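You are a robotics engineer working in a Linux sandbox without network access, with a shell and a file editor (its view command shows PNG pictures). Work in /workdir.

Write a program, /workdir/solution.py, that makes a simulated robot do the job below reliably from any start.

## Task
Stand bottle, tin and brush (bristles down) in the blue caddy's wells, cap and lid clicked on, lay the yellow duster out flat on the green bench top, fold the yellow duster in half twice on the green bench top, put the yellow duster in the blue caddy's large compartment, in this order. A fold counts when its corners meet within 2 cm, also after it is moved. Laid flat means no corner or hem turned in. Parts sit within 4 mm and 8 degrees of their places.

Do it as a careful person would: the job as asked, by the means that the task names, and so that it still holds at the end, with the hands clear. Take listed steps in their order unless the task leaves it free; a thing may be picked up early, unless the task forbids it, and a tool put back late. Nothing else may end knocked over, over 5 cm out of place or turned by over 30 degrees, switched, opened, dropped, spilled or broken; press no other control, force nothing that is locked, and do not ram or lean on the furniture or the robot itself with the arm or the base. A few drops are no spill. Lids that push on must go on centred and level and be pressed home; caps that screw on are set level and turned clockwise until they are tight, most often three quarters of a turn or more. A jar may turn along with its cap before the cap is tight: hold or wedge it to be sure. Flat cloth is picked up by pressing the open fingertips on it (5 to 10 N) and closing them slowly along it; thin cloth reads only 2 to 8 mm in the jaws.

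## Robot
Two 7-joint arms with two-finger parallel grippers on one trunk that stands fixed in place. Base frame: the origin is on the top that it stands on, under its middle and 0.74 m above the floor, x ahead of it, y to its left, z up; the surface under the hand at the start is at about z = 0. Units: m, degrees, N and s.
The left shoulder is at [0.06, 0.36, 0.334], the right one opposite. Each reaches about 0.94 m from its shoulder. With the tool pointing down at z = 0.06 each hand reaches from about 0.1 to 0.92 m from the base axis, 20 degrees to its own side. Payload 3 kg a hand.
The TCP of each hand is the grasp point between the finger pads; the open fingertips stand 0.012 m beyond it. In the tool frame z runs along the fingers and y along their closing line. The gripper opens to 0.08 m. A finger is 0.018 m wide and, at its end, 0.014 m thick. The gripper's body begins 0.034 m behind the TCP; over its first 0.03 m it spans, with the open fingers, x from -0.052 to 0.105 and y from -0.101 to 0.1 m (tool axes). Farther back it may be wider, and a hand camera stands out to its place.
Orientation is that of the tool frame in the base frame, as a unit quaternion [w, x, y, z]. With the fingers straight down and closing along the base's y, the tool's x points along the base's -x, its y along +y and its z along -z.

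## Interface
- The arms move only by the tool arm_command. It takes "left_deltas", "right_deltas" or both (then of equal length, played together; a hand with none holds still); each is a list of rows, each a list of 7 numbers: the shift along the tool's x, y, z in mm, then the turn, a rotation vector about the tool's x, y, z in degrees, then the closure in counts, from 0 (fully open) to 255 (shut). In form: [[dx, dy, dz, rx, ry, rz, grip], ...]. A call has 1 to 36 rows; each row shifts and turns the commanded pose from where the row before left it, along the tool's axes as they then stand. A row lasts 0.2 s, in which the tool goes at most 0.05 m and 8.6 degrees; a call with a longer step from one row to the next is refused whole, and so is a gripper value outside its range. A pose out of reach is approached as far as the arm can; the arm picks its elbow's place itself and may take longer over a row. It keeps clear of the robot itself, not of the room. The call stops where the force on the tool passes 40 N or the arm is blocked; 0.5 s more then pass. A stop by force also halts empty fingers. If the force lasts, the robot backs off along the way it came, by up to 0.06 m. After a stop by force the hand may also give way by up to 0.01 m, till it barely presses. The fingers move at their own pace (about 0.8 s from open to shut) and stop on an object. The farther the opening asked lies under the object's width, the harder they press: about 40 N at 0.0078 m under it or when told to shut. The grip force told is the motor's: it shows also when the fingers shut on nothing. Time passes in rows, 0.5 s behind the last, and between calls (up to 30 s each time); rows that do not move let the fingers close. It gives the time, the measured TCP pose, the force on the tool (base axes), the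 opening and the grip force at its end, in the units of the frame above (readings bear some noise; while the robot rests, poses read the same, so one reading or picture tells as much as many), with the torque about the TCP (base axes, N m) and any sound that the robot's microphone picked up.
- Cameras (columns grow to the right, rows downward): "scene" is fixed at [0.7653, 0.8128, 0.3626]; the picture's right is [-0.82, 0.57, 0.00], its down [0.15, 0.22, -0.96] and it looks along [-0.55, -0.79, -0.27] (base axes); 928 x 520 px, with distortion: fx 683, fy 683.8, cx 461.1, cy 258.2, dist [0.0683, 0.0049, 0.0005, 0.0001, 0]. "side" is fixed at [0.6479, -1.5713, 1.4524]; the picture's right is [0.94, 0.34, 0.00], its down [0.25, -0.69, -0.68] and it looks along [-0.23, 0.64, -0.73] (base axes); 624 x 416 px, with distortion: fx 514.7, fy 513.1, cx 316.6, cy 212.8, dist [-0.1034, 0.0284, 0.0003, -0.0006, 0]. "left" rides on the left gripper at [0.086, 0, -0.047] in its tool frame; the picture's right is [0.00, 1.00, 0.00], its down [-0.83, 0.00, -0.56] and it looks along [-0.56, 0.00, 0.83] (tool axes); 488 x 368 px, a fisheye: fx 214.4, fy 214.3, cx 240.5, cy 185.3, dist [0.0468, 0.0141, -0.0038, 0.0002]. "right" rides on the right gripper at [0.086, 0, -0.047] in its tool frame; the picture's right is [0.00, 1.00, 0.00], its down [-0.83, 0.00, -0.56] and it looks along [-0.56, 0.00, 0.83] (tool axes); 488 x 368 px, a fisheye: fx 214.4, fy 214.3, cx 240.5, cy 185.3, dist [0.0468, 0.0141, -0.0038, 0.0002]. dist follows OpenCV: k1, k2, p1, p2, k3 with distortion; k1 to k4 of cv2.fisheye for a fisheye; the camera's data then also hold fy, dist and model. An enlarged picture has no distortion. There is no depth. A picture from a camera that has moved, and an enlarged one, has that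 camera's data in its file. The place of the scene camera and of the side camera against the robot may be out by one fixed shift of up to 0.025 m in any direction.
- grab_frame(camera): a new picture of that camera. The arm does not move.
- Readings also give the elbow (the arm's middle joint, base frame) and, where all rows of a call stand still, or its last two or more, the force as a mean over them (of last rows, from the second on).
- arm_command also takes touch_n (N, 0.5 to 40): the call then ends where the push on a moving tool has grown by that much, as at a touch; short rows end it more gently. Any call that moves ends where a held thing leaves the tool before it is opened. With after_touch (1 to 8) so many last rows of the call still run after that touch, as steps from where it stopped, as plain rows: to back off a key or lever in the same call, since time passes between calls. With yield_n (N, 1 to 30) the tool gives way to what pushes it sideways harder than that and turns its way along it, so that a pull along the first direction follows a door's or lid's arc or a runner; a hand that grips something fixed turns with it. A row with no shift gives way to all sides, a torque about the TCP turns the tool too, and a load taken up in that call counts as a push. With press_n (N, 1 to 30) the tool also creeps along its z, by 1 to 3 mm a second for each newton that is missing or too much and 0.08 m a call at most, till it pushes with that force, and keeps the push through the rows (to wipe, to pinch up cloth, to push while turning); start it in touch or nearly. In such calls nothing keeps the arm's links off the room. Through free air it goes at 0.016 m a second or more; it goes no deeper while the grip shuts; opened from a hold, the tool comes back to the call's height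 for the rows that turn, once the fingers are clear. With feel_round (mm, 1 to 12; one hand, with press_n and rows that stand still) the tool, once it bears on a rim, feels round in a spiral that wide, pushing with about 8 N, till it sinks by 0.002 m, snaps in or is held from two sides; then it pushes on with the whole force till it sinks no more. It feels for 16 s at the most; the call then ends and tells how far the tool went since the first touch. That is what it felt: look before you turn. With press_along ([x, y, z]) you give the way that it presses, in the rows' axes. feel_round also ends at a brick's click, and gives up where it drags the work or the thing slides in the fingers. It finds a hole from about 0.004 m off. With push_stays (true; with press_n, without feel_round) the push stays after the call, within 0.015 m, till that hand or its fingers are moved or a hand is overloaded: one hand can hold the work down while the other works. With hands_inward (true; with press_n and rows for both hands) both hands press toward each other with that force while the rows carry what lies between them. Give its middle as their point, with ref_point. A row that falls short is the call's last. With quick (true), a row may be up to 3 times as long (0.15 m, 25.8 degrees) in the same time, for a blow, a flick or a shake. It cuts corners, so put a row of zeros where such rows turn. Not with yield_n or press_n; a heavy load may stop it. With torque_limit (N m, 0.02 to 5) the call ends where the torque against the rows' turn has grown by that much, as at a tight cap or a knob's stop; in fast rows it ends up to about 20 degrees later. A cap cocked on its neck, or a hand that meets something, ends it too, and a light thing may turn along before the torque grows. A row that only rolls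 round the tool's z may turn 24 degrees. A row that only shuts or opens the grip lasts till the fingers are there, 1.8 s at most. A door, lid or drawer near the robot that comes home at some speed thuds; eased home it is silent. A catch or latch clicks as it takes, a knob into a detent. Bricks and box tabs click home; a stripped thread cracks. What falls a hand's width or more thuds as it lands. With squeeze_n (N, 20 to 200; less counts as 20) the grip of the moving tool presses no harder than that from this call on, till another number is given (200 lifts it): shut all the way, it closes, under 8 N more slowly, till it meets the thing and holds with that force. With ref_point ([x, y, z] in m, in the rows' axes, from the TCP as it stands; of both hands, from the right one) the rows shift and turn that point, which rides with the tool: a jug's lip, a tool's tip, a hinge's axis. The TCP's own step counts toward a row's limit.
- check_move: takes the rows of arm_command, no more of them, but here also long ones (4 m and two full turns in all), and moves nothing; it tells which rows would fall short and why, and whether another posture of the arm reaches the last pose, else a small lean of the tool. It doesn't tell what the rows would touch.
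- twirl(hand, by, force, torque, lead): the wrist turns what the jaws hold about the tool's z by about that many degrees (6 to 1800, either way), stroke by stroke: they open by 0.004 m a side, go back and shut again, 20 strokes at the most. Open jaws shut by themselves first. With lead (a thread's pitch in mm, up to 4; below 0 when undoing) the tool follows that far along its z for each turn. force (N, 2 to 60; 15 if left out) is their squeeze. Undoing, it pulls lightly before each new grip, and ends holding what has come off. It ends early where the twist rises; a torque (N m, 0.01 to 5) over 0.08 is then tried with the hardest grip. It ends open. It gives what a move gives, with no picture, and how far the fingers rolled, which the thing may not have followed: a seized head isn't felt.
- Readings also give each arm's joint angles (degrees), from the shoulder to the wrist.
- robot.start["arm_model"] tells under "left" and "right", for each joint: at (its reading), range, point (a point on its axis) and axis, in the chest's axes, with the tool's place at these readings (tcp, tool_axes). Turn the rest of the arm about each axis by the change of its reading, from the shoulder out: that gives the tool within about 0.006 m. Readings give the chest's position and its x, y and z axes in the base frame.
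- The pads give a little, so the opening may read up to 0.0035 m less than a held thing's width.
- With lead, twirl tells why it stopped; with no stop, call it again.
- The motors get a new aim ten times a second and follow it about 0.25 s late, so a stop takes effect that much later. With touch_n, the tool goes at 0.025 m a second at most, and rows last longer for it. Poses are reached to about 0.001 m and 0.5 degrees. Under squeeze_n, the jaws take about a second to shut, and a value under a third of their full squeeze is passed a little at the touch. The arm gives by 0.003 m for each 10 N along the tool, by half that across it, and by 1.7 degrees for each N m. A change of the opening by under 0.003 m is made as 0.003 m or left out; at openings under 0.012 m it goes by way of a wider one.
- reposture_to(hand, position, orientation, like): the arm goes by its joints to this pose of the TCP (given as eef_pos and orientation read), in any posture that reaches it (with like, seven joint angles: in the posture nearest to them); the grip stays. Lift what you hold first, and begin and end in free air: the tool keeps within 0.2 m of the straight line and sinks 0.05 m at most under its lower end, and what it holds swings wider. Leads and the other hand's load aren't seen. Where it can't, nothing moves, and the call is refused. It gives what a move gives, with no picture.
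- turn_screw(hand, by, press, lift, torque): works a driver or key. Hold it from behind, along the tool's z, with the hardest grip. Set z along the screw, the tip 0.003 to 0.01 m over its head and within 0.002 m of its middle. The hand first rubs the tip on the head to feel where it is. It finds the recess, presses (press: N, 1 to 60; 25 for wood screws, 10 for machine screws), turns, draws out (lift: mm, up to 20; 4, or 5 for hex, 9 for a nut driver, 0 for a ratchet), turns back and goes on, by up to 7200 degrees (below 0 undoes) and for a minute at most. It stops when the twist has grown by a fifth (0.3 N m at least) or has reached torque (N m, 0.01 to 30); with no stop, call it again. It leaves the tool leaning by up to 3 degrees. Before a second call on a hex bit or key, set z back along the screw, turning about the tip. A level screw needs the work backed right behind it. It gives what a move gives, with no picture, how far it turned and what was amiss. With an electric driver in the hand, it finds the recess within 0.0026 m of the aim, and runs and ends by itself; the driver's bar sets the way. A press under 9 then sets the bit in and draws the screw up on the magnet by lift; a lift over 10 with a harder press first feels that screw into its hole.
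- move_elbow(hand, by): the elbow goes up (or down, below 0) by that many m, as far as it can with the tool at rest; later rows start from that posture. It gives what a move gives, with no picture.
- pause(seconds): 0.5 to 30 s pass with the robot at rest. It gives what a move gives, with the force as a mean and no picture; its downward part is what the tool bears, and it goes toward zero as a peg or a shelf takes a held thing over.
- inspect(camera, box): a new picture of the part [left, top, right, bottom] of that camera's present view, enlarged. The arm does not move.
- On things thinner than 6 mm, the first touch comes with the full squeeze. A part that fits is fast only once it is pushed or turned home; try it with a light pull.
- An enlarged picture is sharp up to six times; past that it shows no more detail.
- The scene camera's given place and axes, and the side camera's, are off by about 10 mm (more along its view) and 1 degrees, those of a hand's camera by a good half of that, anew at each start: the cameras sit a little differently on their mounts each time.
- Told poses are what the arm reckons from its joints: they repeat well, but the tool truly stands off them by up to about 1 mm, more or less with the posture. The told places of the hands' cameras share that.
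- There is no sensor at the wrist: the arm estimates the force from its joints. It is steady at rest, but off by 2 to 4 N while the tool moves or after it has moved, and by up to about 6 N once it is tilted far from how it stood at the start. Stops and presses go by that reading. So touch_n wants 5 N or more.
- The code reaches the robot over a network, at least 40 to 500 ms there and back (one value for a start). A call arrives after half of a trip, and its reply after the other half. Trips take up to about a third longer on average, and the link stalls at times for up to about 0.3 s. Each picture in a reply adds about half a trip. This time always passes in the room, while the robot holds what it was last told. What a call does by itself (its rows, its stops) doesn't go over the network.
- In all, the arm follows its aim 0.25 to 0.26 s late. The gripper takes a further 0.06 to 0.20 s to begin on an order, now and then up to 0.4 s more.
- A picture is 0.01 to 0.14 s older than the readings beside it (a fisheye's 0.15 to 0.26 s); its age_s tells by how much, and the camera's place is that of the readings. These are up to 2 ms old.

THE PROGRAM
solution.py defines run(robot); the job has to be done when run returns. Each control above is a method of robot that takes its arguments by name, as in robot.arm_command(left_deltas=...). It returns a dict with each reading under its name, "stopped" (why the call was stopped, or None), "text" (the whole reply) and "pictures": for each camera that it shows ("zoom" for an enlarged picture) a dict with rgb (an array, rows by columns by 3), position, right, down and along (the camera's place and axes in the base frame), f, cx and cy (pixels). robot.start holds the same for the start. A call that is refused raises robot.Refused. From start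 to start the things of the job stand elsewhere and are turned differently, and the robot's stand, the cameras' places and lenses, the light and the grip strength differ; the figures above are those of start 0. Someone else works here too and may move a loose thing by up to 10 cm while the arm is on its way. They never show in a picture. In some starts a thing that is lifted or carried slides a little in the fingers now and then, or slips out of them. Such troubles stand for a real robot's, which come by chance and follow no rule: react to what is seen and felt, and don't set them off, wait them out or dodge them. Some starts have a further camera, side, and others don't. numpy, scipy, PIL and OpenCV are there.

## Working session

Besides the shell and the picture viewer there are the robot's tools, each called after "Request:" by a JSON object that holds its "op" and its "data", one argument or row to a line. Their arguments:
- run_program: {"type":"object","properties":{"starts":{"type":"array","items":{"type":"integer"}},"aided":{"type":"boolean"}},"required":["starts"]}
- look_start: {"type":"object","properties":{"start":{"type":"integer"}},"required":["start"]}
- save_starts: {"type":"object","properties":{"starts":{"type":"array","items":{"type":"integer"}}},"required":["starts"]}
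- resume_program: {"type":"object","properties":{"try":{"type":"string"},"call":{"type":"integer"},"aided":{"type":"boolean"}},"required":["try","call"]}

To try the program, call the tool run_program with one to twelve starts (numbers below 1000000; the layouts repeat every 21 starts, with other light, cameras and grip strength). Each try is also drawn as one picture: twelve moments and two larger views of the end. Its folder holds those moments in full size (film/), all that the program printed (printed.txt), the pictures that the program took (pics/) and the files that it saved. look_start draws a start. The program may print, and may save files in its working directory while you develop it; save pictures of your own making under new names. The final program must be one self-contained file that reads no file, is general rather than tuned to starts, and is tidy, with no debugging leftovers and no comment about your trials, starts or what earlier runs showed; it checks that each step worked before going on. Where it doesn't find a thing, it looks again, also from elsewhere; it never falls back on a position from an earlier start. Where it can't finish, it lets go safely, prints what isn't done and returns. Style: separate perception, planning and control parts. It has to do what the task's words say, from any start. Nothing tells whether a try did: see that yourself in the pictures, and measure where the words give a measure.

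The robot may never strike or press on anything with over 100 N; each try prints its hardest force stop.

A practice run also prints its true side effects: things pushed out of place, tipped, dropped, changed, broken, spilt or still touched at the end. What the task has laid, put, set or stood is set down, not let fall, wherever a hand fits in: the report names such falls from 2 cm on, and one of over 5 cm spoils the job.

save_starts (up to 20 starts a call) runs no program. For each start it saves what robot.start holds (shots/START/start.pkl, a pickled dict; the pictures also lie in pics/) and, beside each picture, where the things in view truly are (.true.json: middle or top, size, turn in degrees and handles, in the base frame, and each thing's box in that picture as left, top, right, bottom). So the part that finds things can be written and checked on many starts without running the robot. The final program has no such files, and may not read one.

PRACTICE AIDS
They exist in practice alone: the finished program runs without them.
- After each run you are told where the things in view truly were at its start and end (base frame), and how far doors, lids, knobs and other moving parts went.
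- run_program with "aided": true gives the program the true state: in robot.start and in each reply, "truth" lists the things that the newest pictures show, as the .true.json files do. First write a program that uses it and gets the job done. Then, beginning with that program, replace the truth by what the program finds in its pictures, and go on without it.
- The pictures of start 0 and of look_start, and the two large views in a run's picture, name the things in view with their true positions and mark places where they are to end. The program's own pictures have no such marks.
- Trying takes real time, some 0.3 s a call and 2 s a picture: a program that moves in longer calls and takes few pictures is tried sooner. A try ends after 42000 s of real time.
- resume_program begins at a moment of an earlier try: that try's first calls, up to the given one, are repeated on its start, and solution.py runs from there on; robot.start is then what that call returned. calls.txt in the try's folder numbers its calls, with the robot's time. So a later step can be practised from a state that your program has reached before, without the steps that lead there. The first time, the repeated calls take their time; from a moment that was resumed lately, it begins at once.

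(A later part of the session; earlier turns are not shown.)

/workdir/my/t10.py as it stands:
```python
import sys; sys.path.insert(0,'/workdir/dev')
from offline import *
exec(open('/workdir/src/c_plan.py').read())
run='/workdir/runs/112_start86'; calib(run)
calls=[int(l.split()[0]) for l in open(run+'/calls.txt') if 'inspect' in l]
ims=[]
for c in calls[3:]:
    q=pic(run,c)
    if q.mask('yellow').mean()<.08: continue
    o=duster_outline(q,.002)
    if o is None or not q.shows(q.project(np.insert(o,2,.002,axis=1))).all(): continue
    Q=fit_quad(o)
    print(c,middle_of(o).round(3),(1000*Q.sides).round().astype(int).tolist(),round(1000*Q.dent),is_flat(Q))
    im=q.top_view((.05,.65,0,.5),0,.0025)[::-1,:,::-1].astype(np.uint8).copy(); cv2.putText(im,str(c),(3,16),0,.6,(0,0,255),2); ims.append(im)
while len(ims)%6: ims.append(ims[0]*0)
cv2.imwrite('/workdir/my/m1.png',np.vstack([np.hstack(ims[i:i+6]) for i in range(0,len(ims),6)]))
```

Request:
{"op": "run_program", "data": {
  "starts": [97,98,99,100,101,102,103,104,105,106,107,108]
}}

```text
start 97: the program ran to its end; ended at 394 s after 297 calls; force stops 0; side effects: none; picture: runs/115_start97/film.png
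truly, at the start (base frame, m): spray bottle middle [0.029, 0.163, 0.051], turned 135.0 degrees; polish tin middle [0.113, 0.199, 0.025], turned 135.0 degrees; grille brush middle [0.216, 0.303, 0.025], turned 135.0 degrees; teal cap middle [0.086, 0.121, 0.02], turned 135.0 degrees; red lid middle [0.169, 0.256, 0.014], turned 135.0 degrees; yellow duster middle [0.354, -0.015, 0.019], its own corners [[0.332, -0.123, 0.001], [0.287, -0.022, 0.001], [0.302, -0.011, 0.013], [0.46, -0.025, 0.001]], 25% lying open; green bench top top [0.248, -0.177, 0.0], turned 135.0 degrees; blue caddy's large compartment top [0.636, -0.24, 0.004], turned 135.0 degrees; blue caddy middle [0.608, -0.269, 0.013], turned 135.0 degrees
truly, at the end (base frame, m): spray bottle middle [0.586, -0.394, 0.047], turned 124.0 degrees; polish tin middle [0.542, -0.35, 0.021], turned -20.0 degrees; grille brush middle [0.488, -0.298, 0.021], turned 135.0 degrees; teal cap middle [0.586, -0.394, 0.084], turned 135.0 degrees; red lid middle [0.542, -0.35, 0.037], turned 10.0 degrees; yellow duster middle [0.636, -0.25, 0.008], its own corners [[0.543, -0.233, 0.017], [0.538, -0.226, 0.019], [0.538, -0.224, 0.008], [0.539, -0.228, 0.006]], 26% lying open; green bench top top [0.248, -0.177, 0.0], turned 135.0 degrees; blue caddy's large compartment top [0.635, -0.241, 0.004], turned 135.0 degrees; blue caddy middle [0.606, -0.269, 0.013], turned 135.0 degrees; care kit board middle [0.134, 0.221, 0.004], turned 135.0 degrees

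start 98: the program ran to its end; ended at 359 s after 285 calls; force stops 0; side effects: none; picture: runs/115_start98/film.png
truly, at the start (base frame, m): spray bottle middle [0.011, 0.156, 0.051], turned 132.0 degrees; polish tin middle [0.097, 0.187, 0.025], turned 132.0 degrees; grille brush middle [0.207, 0.284, 0.025], turned 132.0 degrees; teal cap middle [0.065, 0.11, 0.02], turned 132.0 degrees; red lid middle [0.157, 0.24, 0.014], turned 132.0 degrees; yellow duster middle [0.354, -0.015, 0.019], its own corners [[0.332, -0.123, 0.001], [0.287, -0.022, 0.001], [0.302, -0.011, 0.013], [0.46, -0.025, 0.001]], 25% lying open; green bench top top [0.248, -0.177, 0.0], turned 135.0 degrees; blue caddy's large compartment top [0.636, -0.24, 0.004], turned 135.0 degrees; blue caddy middle [0.608, -0.269, 0.013], turned 135.0 degrees
truly, at the end (base frame, m): spray bottle middle [0.592, -0.394, 0.047], turned 130.0 degrees; polish tin middle [0.547, -0.35, 0.021], turned 5.0 degrees; grille brush middle [0.495, -0.297, 0.021], turned -45.0 degrees; teal cap middle [0.592, -0.394, 0.084], turned 132.0 degrees; red lid middle [0.547, -0.35, 0.037], turned -28.0 degrees; yellow duster middle [0.641, -0.24, 0.008], its own corners [[0.552, -0.211, 0.016], [0.547, -0.203, 0.016], [0.546, -0.206, 0.008], [0.547, -0.208, 0.006]], 27% lying open; green bench top top [0.248, -0.177, 0.0], turned 135.0 degrees; blue caddy's large compartment top [0.639, -0.239, 0.004], turned 136.0 degrees; blue caddy middle [0.611, -0.268, 0.013], turned 136.0 degrees; care kit board middle [0.12, 0.207, 0.004], turned 132.0 degrees

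start 99: the program ran to its end; ended at 328 s after 191 calls; force stops 0; side effects: none; picture: runs/115_start99/film.png
truly, at the start (base frame, m): spray bottle middle [0.037, 0.163, 0.051], turned 131.0 degrees; polish tin middle [0.124, 0.192, 0.025], turned 131.0 degrees; grille brush middle [0.234, 0.289, 0.025], turned 131.0 degrees; teal cap middle [0.092, 0.116, 0.02], turned 131.0 degrees; red lid middle [0.184, 0.245, 0.014], turned 131.0 degrees; yellow duster middle [0.354, -0.015, 0.019], its own corners [[0.332, -0.123, 0.001], [0.287, -0.022, 0.001], [0.302, -0.011, 0.013], [0.46, -0.025, 0.001]], 25% lying open; green bench top top [0.248, -0.177, 0.0], turned 135.0 degrees; blue caddy's large compartment top [0.636, -0.24, 0.004], turned 135.0 degrees; blue caddy middle [0.608, -0.269, 0.013], turned 135.0 degrees
truly, at the end (base frame, m): spray bottle middle [0.587, -0.394, 0.047], turned 130.0 degrees; polish tin middle [0.543, -0.351, 0.021], turned 4.0 degrees; grille brush middle [0.49, -0.299, 0.021], turned -45.0 degrees; teal cap middle [0.587, -0.394, 0.084], turned 134.0 degrees; red lid middle [0.543, -0.351, 0.037], turned 8.0 degrees; yellow duster middle [0.635, -0.249, 0.008], its own corners [[0.539, -0.237, 0.013], [0.536, -0.229, 0.011], [0.535, -0.229, 0.008], [0.538, -0.233, 0.006]], 26% lying open; green bench top top [0.248, -0.177, 0.0], turned 135.0 degrees; blue caddy's large compartment top [0.636, -0.241, 0.004], turned 135.0 degrees; blue caddy middle [0.608, -0.269, 0.013], turned 135.0 degrees; care kit board middle [0.147, 0.212, 0.004], turned 131.0 degrees

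start 100: the program ran to its end; ended at 335 s after 195 calls; force stops 0; side effects: none; picture: runs/115_start100/film.png
truly, at the start (base frame, m): spray bottle middle [0.029, 0.181, 0.051], turned 127.0 degrees; polish tin middle [0.118, 0.205, 0.025], turned 127.0 degrees; grille brush middle [0.235, 0.292, 0.025], turned 127.0 degrees; teal cap middle [0.08, 0.131, 0.02], turned 127.0 degrees; red lid middle [0.182, 0.253, 0.014], turned 127.0 degrees; yellow duster middle [0.354, -0.015, 0.019], its own corners [[0.332, -0.123, 0.001], [0.287, -0.022, 0.001], [0.302, -0.011, 0.013], [0.46, -0.025, 0.001]], 25% lying open; green bench top top [0.248, -0.177, 0.0], turned 135.0 degrees; blue caddy's large compartment top [0.636, -0.24, 0.004], turned 135.0 degrees; blue caddy middle [0.608, -0.269, 0.013], turned 135.0 degrees
truly, at the end (base frame, m): spray bottle middle [0.589, -0.394, 0.047], turned 127.0 degrees; polish tin middle [0.546, -0.351, 0.021], turned -2.0 degrees; grille brush middle [0.493, -0.299, 0.021], turned -45.0 degrees; teal cap middle [0.589, -0.394, 0.084], turned 126.0 degrees; red lid middle [0.546, -0.351, 0.037], turned 5.0 degrees; yellow duster middle [0.635, -0.254, 0.008], its own corners [[0.542, -0.24, 0.017], [0.536, -0.238, 0.019], [0.535, -0.234, 0.007], [0.538, -0.235, 0.006]], 27% lying open; green bench top top [0.248, -0.177, 0.0], turned 135.0 degrees; blue caddy's large compartment top [0.637, -0.241, 0.004], turned 135.0 degrees; blue caddy middle [0.609, -0.269, 0.013], turned 135.0 degrees; care kit board middle [0.142, 0.223, 0.004], turned 127.0 degrees

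start 101: the program ran to its end; ended at 391 s after 260 calls; force stops 0; side effects: none; picture: runs/115_start101/film.png
truly, at the start (base frame, m): spray bottle middle [0.04, 0.148, 0.051], turned 136.0 degrees; polish tin middle [0.124, 0.184, 0.025], turned 136.0 degrees; grille brush middle [0.226, 0.289, 0.025], turned 136.0 degrees; teal cap middle [0.097, 0.105, 0.02], turned 136.0 degrees; red lid middle [0.18, 0.241, 0.014], turned 136.0 degrees; yellow duster middle [0.354, -0.015, 0.019], its own corners [[0.332, -0.123, 0.001], [0.287, -0.022, 0.001], [0.302, -0.011, 0.013], [0.46, -0.025, 0.001]], 25% lying open; green bench top top [0.248, -0.177, 0.0], turned 135.0 degrees; blue caddy's large compartment top [0.636, -0.24, 0.004], turned 135.0 degrees; blue caddy middle [0.608, -0.269, 0.013], turned 135.0 degrees
truly, at the end (base frame, m): spray bottle middle [0.589, -0.394, 0.047], turned 136.0 degrees; polish tin middle [0.544, -0.35, 0.021], turned 6.0 degrees; grille brush middle [0.492, -0.297, 0.021], turned -45.0 degrees; teal cap middle [0.589, -0.394, 0.084], turned 138.0 degrees; red lid middle [0.544, -0.35, 0.037], turned 20.0 degrees; yellow duster middle [0.639, -0.245, 0.008], its own corners [[0.547, -0.221, 0.014], [0.544, -0.214, 0.01], [0.541, -0.219, 0.008], [0.543, -0.221, 0.006]], 27% lying open; green bench top top [0.248, -0.177, 0.0], turned 135.0 degrees; blue caddy's large compartment top [0.637, -0.241, 0.004], turned 135.0 degrees; blue caddy middle [0.609, -0.269, 0.013], turned 135.0 degrees; care kit board middle [0.145, 0.206, 0.004], turned 136.0 degrees

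start 102: the program ran to its end; ended at 295 s after 205 calls; force stops 0; side effects: none; picture: runs/115_start102/film.png
truly, at the start (base frame, m): spray bottle middle [0.033, 0.167, 0.051], turned 137.0 degrees; polish tin middle [0.116, 0.205, 0.025], turned 137.0 degrees; grille brush middle [0.217, 0.311, 0.025], turned 137.0 degrees; teal cap middle [0.091, 0.126, 0.02], turned 137.0 degrees; red lid middle [0.171, 0.263, 0.014], turned 137.0 degrees; yellow duster middle [0.354, -0.015, 0.019], its own corners [[0.332, -0.123, 0.001], [0.287, -0.022, 0.001], [0.302, -0.011, 0.013], [0.46, -0.025, 0.001]], 25% lying open; green bench top top [0.248, -0.177, 0.0], turned 135.0 degrees; blue caddy's large compartment top [0.636, -0.24, 0.004], turned 135.0 degrees; blue caddy middle [0.608, -0.269, 0.013], turned 135.0 degrees
truly, at the end (base frame, m): spray bottle middle [0.587, -0.393, 0.047], turned 137.0 degrees; polish tin middle [0.543, -0.349, 0.021], turned 8.0 degrees; grille brush middle [0.491, -0.297, 0.021], turned -45.0 degrees; teal cap middle [0.587, -0.393, 0.084], turned 139.0 degrees; red lid middle [0.543, -0.349, 0.037], turned 12.0 degrees; yellow duster middle [0.637, -0.244, 0.008], its own corners [[0.546, -0.22, 0.017], [0.542, -0.216, 0.019], [0.541, -0.213, 0.008], [0.543, -0.215, 0.006]], 26% lying open; green bench top top [0.248, -0.177, 0.0], turned 135.0 degrees; blue caddy's large compartment top [0.636, -0.24, 0.004], turned 135.0 degrees; blue caddy middle [0.608, -0.268, 0.013], turned 135.0 degrees; care kit board middle [0.137, 0.227, 0.004], turned 137.0 degrees
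truly, parts that move: brown postal box inner wall turns from 90 (shut) to 0 (open) degrees: 0 at the start, 0 to 0 on the way, 0 at the end

start 103: the program ran to its end; ended at 505 s after 359 calls; force stops 0; side effects: none; picture: runs/115_start103/film.png
truly, at the start (base frame, m): spray bottle middle [0.026, 0.173, 0.051], turned 129.0 degrees; polish tin middle [0.115, 0.199, 0.025], turned 129.0 degrees; grille brush middle [0.228, 0.291, 0.025], turned 129.0 degrees; teal cap middle [0.079, 0.124, 0.02], turned 129.0 degrees; red lid middle [0.177, 0.25, 0.014], turned 129.0 degrees; yellow duster middle [0.354, -0.015, 0.019], its own corners [[0.332, -0.123, 0.001], [0.287, -0.022, 0.001], [0.302, -0.011, 0.013], [0.46, -0.025, 0.001]], 25% lying open; green bench top top [0.248, -0.177, 0.0], turned 135.0 degrees; blue caddy's large compartment top [0.636, -0.24, 0.004], turned 135.0 degrees; blue caddy middle [0.608, -0.269, 0.013], turned 135.0 degrees
truly, at the end (base frame, m): spray bottle middle [0.588, -0.391, 0.047], turned 132.0 degrees; polish tin middle [0.544, -0.347, 0.021], turned -7.0 degrees; grille brush middle [0.491, -0.294, 0.021], turned -45.0 degrees; teal cap middle [0.588, -0.391, 0.084], turned 114.0 degrees; red lid middle [0.544, -0.347, 0.037], turned 9.0 degrees; yellow duster middle [0.637, -0.242, 0.008], its own corners [[0.545, -0.219, 0.017], [0.541, -0.215, 0.019], [0.54, -0.214, 0.007], [0.542, -0.217, 0.006]], 27% lying open; green bench top top [0.248, -0.177, 0.0], turned 135.0 degrees; blue caddy's large compartment top [0.637, -0.238, 0.004], turned 135.0 degrees; blue caddy middle [0.609, -0.266, 0.013], turned 135.0 degrees; care kit board middle [0.138, 0.218, 0.004], turned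 129.0 degrees

start 104: the program ran to its end; ended at 323 s after 214 calls; force stops 0; side effects: none; picture: runs/115_start104/film.png
truly, at the start (base frame, m): spray bottle middle [0.026, 0.184, 0.051], turned 130.0 degrees; polish tin middle [0.113, 0.212, 0.025], turned 130.0 degrees; grille brush middle [0.225, 0.305, 0.025], turned 130.0 degrees; teal cap middle [0.079, 0.136, 0.02], turned 130.0 degrees; red lid middle [0.174, 0.263, 0.014], turned 130.0 degrees; yellow duster middle [0.354, -0.015, 0.019], its own corners [[0.332, -0.123, 0.001], [0.287, -0.022, 0.001], [0.302, -0.011, 0.013], [0.46, -0.025, 0.001]], 25% lying open; green bench top top [0.247, -0.177, 0.0], turned 135.0 degrees; blue caddy's large compartment top [0.636, -0.24, 0.004], turned 135.0 degrees; blue caddy middle [0.608, -0.269, 0.013], turned 135.0 degrees
truly, at the end (base frame, m): spray bottle middle [0.591, -0.395, 0.047], turned 131.0 degrees; polish tin middle [0.545, -0.352, 0.021], turned 14.0 degrees; grille brush middle [0.495, -0.3, 0.021], turned -45.0 degrees; teal cap middle [0.591, -0.395, 0.084], turned 130.0 degrees; red lid middle [0.545, -0.352, 0.037], turned 7.0 degrees; yellow duster middle [0.638, -0.249, 0.008], its own corners [[0.546, -0.233, 0.017], [0.54, -0.225, 0.016], [0.538, -0.226, 0.008], [0.541, -0.227, 0.006]], 27% lying open; green bench top top [0.247, -0.177, 0.0], turned 135.0 degrees; blue caddy's large compartment top [0.638, -0.241, 0.004], turned 135.0 degrees; blue caddy middle [0.61, -0.269, 0.013], turned 135.0 degrees; care kit board middle [0.136, 0.231, 0.004], turned 130.0 degrees

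start 105: the program ran to its end; ended at 876 s after 428 calls; force stops 0; side effects: none; picture: runs/115_start105/film.png
truly, at the start (base frame, m): spray bottle middle [0.041, 0.16, 0.051], turned 134.0 degrees; polish tin middle [0.127, 0.194, 0.025], turned 134.0 degrees; grille brush middle [0.231, 0.296, 0.025], turned 134.0 degrees; teal cap middle [0.098, 0.116, 0.02], turned 134.0 degrees; red lid middle [0.184, 0.25, 0.014], turned 134.0 degrees; yellow duster middle [0.354, -0.015, 0.019], its own corners [[0.332, -0.123, 0.001], [0.287, -0.022, 0.001], [0.302, -0.011, 0.013], [0.46, -0.025, 0.001]], 25% lying open; green bench top top [0.247, -0.177, 0.0], turned 135.0 degrees; blue caddy's large compartment top [0.636, -0.24, 0.004], turned 135.0 degrees; blue caddy middle [0.608, -0.269, 0.013], turned 135.0 degrees
truly, at the end (base frame, m): spray bottle middle [0.591, -0.394, 0.047], turned 144.0 degrees; polish tin middle [0.546, -0.351, 0.021], turned 20.0 degrees; grille brush middle [0.495, -0.3, 0.021], turned -45.0 degrees; teal cap middle [0.591, -0.394, 0.084], turned 136.0 degrees; red lid middle [0.546, -0.351, 0.037], turned 11.0 degrees; yellow duster middle [0.409, -0.072, 0.003], its own corners [[0.401, -0.278, 0.006], [0.213, -0.067, 0.014], [0.417, 0.133, 0.013], [0.605, -0.069, 0.001]], 96% lying open; green bench top top [0.247, -0.177, 0.0], turned 135.0 degrees; blue caddy's large compartment top [0.638, -0.24, 0.004], turned 135.0 degrees; blue caddy middle [0.61, -0.268, 0.013], turned 135.0 degrees; care kit board middle [0.148, 0.215, 0.004], turned 134.0 degrees; panel kit board middle [0.405, -0.238, -0.186], turned 135.0 degrees; orange t-shirt middle [0.365, -0.671, 0.044], its own corners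 (two of the hem, then the upper outer ends) [[0.425, -0.599, 0.004], [0.371, -0.692, 0.002], [0.331, -0.524, 0.012], [0.456, -0.665, 0.001]], the middle of its top edge [0.264, -0.727, 0.004], 12% lying open
Stopped, since the duster could not be laid flat. Not done: lay out, fold and stow the duster.

start 106: the program ran to its end; ended at 315 s after 204 calls; force stops 0; side effects: none; picture: runs/115_start106/film.png
truly, at the start (base frame, m): spray bottle middle [0.016, 0.139, 0.051], turned 134.0 degrees; polish tin middle [0.102, 0.173, 0.025], turned 134.0 degrees; grille brush middle [0.207, 0.274, 0.025], turned 134.0 degrees; teal cap middle [0.073, 0.095, 0.02], turned 134.0 degrees; red lid middle [0.16, 0.228, 0.014], turned 134.0 degrees; yellow duster middle [0.354, -0.015, 0.019], its own corners [[0.332, -0.123, 0.001], [0.287, -0.022, 0.001], [0.302, -0.011, 0.013], [0.46, -0.025, 0.001]], 25% lying open; green bench top top [0.247, -0.177, 0.0], turned 135.0 degrees; blue caddy's large compartment top [0.636, -0.24, 0.004], turned 135.0 degrees; blue caddy middle [0.608, -0.269, 0.013], turned 135.0 degrees
truly, at the end (base frame, m): spray bottle middle [0.588, -0.394, 0.047], turned 133.0 degrees; polish tin middle [0.543, -0.349, 0.021], turned 3.0 degrees; grille brush middle [0.491, -0.297, 0.021], turned -45.0 degrees; teal cap middle [0.588, -0.394, 0.084], turned 134.0 degrees; red lid middle [0.543, -0.349, 0.037], turned 9.0 degrees; yellow duster middle [0.635, -0.249, 0.008], its own corners [[0.541, -0.237, 0.014], [0.537, -0.225, 0.012], [0.535, -0.229, 0.008], [0.538, -0.232, 0.006]], 27% lying open; green bench top top [0.247, -0.177, 0.0], turned 135.0 degrees; blue caddy's large compartment top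 [0.636, -0.24, 0.004], turned 135.0 degrees; blue caddy middle [0.608, -0.268, 0.013], turned 135.0 degrees; care kit board middle [0.124, 0.194, 0.004], turned 134.0 degrees
truly, parts that move: brown postal box inner wall turns from 90 (shut) to 0 (open) degrees: 0 at the start, 0 to 0 on the way, 0 at the end

start 107: the program ran to its end; ended at 332 s after 221 calls; force stops 0; side effects: none; picture: runs/115_start107/film.png
truly, at the start (base frame, m): spray bottle middle [0.033, 0.173, 0.051], turned 128.0 degrees; polish tin middle [0.122, 0.198, 0.025], turned 128.0 degrees; grille brush middle [0.236, 0.289, 0.025], turned 128.0 degrees; teal cap middle [0.085, 0.124, 0.02], turned 128.0 degrees; red lid middle [0.184, 0.248, 0.014], turned 128.0 degrees; yellow duster middle [0.354, -0.015, 0.019], its own corners [[0.332, -0.123, 0.001], [0.287, -0.022, 0.001], [0.302, -0.011, 0.013], [0.46, -0.025, 0.001]], 25% lying open; green bench top top [0.248, -0.177, 0.0], turned 135.0 degrees; blue caddy's large compartment top [0.636, -0.24, 0.004], turned 135.0 degrees; blue caddy middle [0.608, -0.269, 0.013], turned 135.0 degrees
truly, at the end (base frame, m): spray bottle middle [0.59, -0.395, 0.047], turned 128.0 degrees; polish tin middle [0.545, -0.351, 0.021], turned -33.0 degrees; grille brush middle [0.493, -0.298, 0.021], turned 136.0 degrees; teal cap middle [0.59, -0.395, 0.084], turned 129.0 degrees; red lid middle [0.545, -0.351, 0.037], turned 6.0 degrees; yellow duster middle [0.64, -0.249, 0.008], its own corners [[0.546, -0.234, 0.014], [0.542, -0.228, 0.019], [0.541, -0.223, 0.008], [0.545, -0.227, 0.006]], 27% lying open; green bench top top [0.248, -0.177, 0.0], turned 135.0 degrees; blue caddy's large compartment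 top [0.638, -0.241, 0.004], turned 135.0 degrees; blue caddy middle [0.609, -0.269, 0.013], turned 135.0 degrees; care kit board middle [0.145, 0.217, 0.004], turned 128.0 degrees

start 108: the program ran to its end; ended at 161 s after 195 calls; force stops 7, the hardest at 40 N; side effects: none; picture: runs/115_start108/film.png
truly, at the start (base frame, m): spray bottle middle [0.015, 0.152, 0.051], turned 131.0 degrees; polish tin middle [0.102, 0.181, 0.025], turned 131.0 degrees; grille brush middle [0.212, 0.277, 0.025], turned 131.0 degrees; teal cap middle [0.069, 0.105, 0.02], turned 131.0 degrees; red lid middle [0.162, 0.234, 0.014], turned 131.0 degrees; yellow duster middle [0.354, -0.015, 0.019], its own corners [[0.332, -0.123, 0.001], [0.287, -0.022, 0.001], [0.302, -0.011, 0.013], [0.46, -0.025, 0.001]], 25% lying open; green bench top top [0.248, -0.177, 0.0], turned 135.0 degrees; blue caddy's large compartment top [0.636, -0.24, 0.004], turned 135.0 degrees; blue caddy middle [0.608, -0.269, 0.013], turned 135.0 degrees
truly, at the end (base frame, m): spray bottle middle [0.016, 0.151, 0.051], turned 135.0 degrees; polish tin middle [0.102, 0.181, 0.025], turned 131.0 degrees; grille brush middle [0.212, 0.277, 0.025], turned 131.0 degrees; teal cap middle [0.069, 0.105, 0.02], turned 131.0 degrees; red lid middle [0.163, 0.234, 0.014], turned 131.0 degrees; yellow duster middle [0.354, -0.015, 0.019], its own corners [[0.332, -0.123, 0.001], [0.287, -0.022, 0.001], [0.302, -0.011, 0.013], [0.46, -0.025, 0.001]], 25% lying open; green bench top top [0.248, -0.177, 0.0], turned 135.0 degrees; blue caddy's large compartment top [0.636, -0.24, 0.004], turned 135.0 degrees; care kit board middle [0.125, 0.201, 0.004], turned 131.0 degrees
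Stopped, since the bottle could not be put in its place. Not done: put the bottle in its place; put the tin in its place; put the brush in its place; put the cap in its place; put the lid in its place; lay out, fold and stow the duster.
```

```bash
cd /workdir; sed -e 's/112_start86/115_start105/' my/t10.py | sed -e 's/round(1000\*Q.dent),is_flat(Q))/round(1000*Q.dent),is_flat(Q),round(1000*skew(Q)),round(bearing(Q.corners[1]-Q.corners[0])))/' > my/t10b.py; python my/t10b.py; sed -n 12,70p runs/115_start108/calls.txt | awk '{printf "%s:%s:%s  ", $1,$2,$4}'
```

```text
118 [0.259 0.25 ] [190, 160, 113, 130] 60 False -10 -27
134 [0.335 0.271] [294, 271, 274, 281] 13 False 7 4
143 [0.336 0.24 ] [292, 286, 290, 289] 6 True 7 5
158 [0.322 0.264] [297, 146, 297, 146] 4 False 10 0
176 [0.248 0.264] [156, 144, 145, 149] 5 False 2 4
189 [0.632 0.276] [157, 144, 145, 147] 4 False -5 -9
192 [0.631 0.276] [157, 144, 145, 147] 4 False -5 -9
208 [0.342 0.225] [95, 242, 142, 221] 24 False -15 -8
216 [0.342 0.225] [94, 243, 143, 221] 24 False -16 -9
224 [0.342 0.225] [95, 244, 143, 221] 24 False -16 -9
233 [0.342 0.224] [95, 243, 143, 221] 24 False -14 -8
242 [0.342 0.225] [98, 243, 142, 219] 23 False -16 -9
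251 [0.342 0.225] [96, 243, 143, 221] 23 False -16 -9
260 [0.342 0.225] [96, 243, 143, 221] 24 False -14 -8
276 [0.291 0.312] [22, 191, 124, 254] 51 False -59 -43
294 [0.345 0.19 ] [284, 193, 108, 247] 32 False -3 -1
312 [0.338 0.293] [282, 227, 258, 260] 27 False 4 13
329 [0.348 0.324] [271, 175, 206, 170] 23 False 13 -3
345 [0.338 0.312] [285, 176, 284, 219] 17 False 3 9
363 [0.321 0.18 ] [293, 61, 276, 216] 26 False -18 7
381 [0.322 0.297] [266, 257, 287, 195] 17 False 21 -17
397 [0.321 0.241] [276, 272, 286, 276] 9 False 3 5
406 [0.318 0.277] [286, 278, 289, 285] 10 False 8 6
422 [0.34 0.27] [287, 272, 281, 269] 13 False -23 -2
12:16.2:inspect  13:16.9:grab_frame  14:17.6:inspect  15:18.2:inspect  16:18.8:inspect  17:19.4:inspect  18:20.1:inspect  19:23.2:reposture_to  20:23.5:grab_frame  21:24.0:inspect  22:24.6:inspect  23:25.1:inspect  24:25.6:inspect  25:26.2:inspect  26:26.7:check_move  27:29.2:arm_command  28:29.6:inspect  29:31.6:arm_command  30:33.7:arm_command  31:34.0:grab_frame  32:34.5:inspect  33:35.2:inspect  34:35.7:inspect  35:36.2:inspect  36:36.7:grab_frame  37:37.2:inspect  38:37.8:inspect  39:38.4:inspect  40:38.9:inspect  41:39.4:check_move  42:40.8:arm_command  43:41.1:inspect  44:43.1:arm_command  45:45.0:arm_command  46:45.3:grab_frame  47:45.8:inspect  48:46.5:inspect  49:47.0:inspect  50:47.5:inspect  51:47.9:grab_frame  52:48.4:inspect  53:49.1:inspect  54:49.6:inspect  55:50.1:inspect  56:50.5:check_move  57:52.0:arm_command  58:52.3:inspect  59:54.1:arm_command  60:57.0:arm_command  61:57.4:grab_frame  62:58.0:inspect  63:58.6:inspect  64:59.2:inspect  65:59.6:inspect  66:60.1:grab_frame  67:60.6:inspect  68:61.2:inspect  69:61.8:inspect  70:62.3:inspect  
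```

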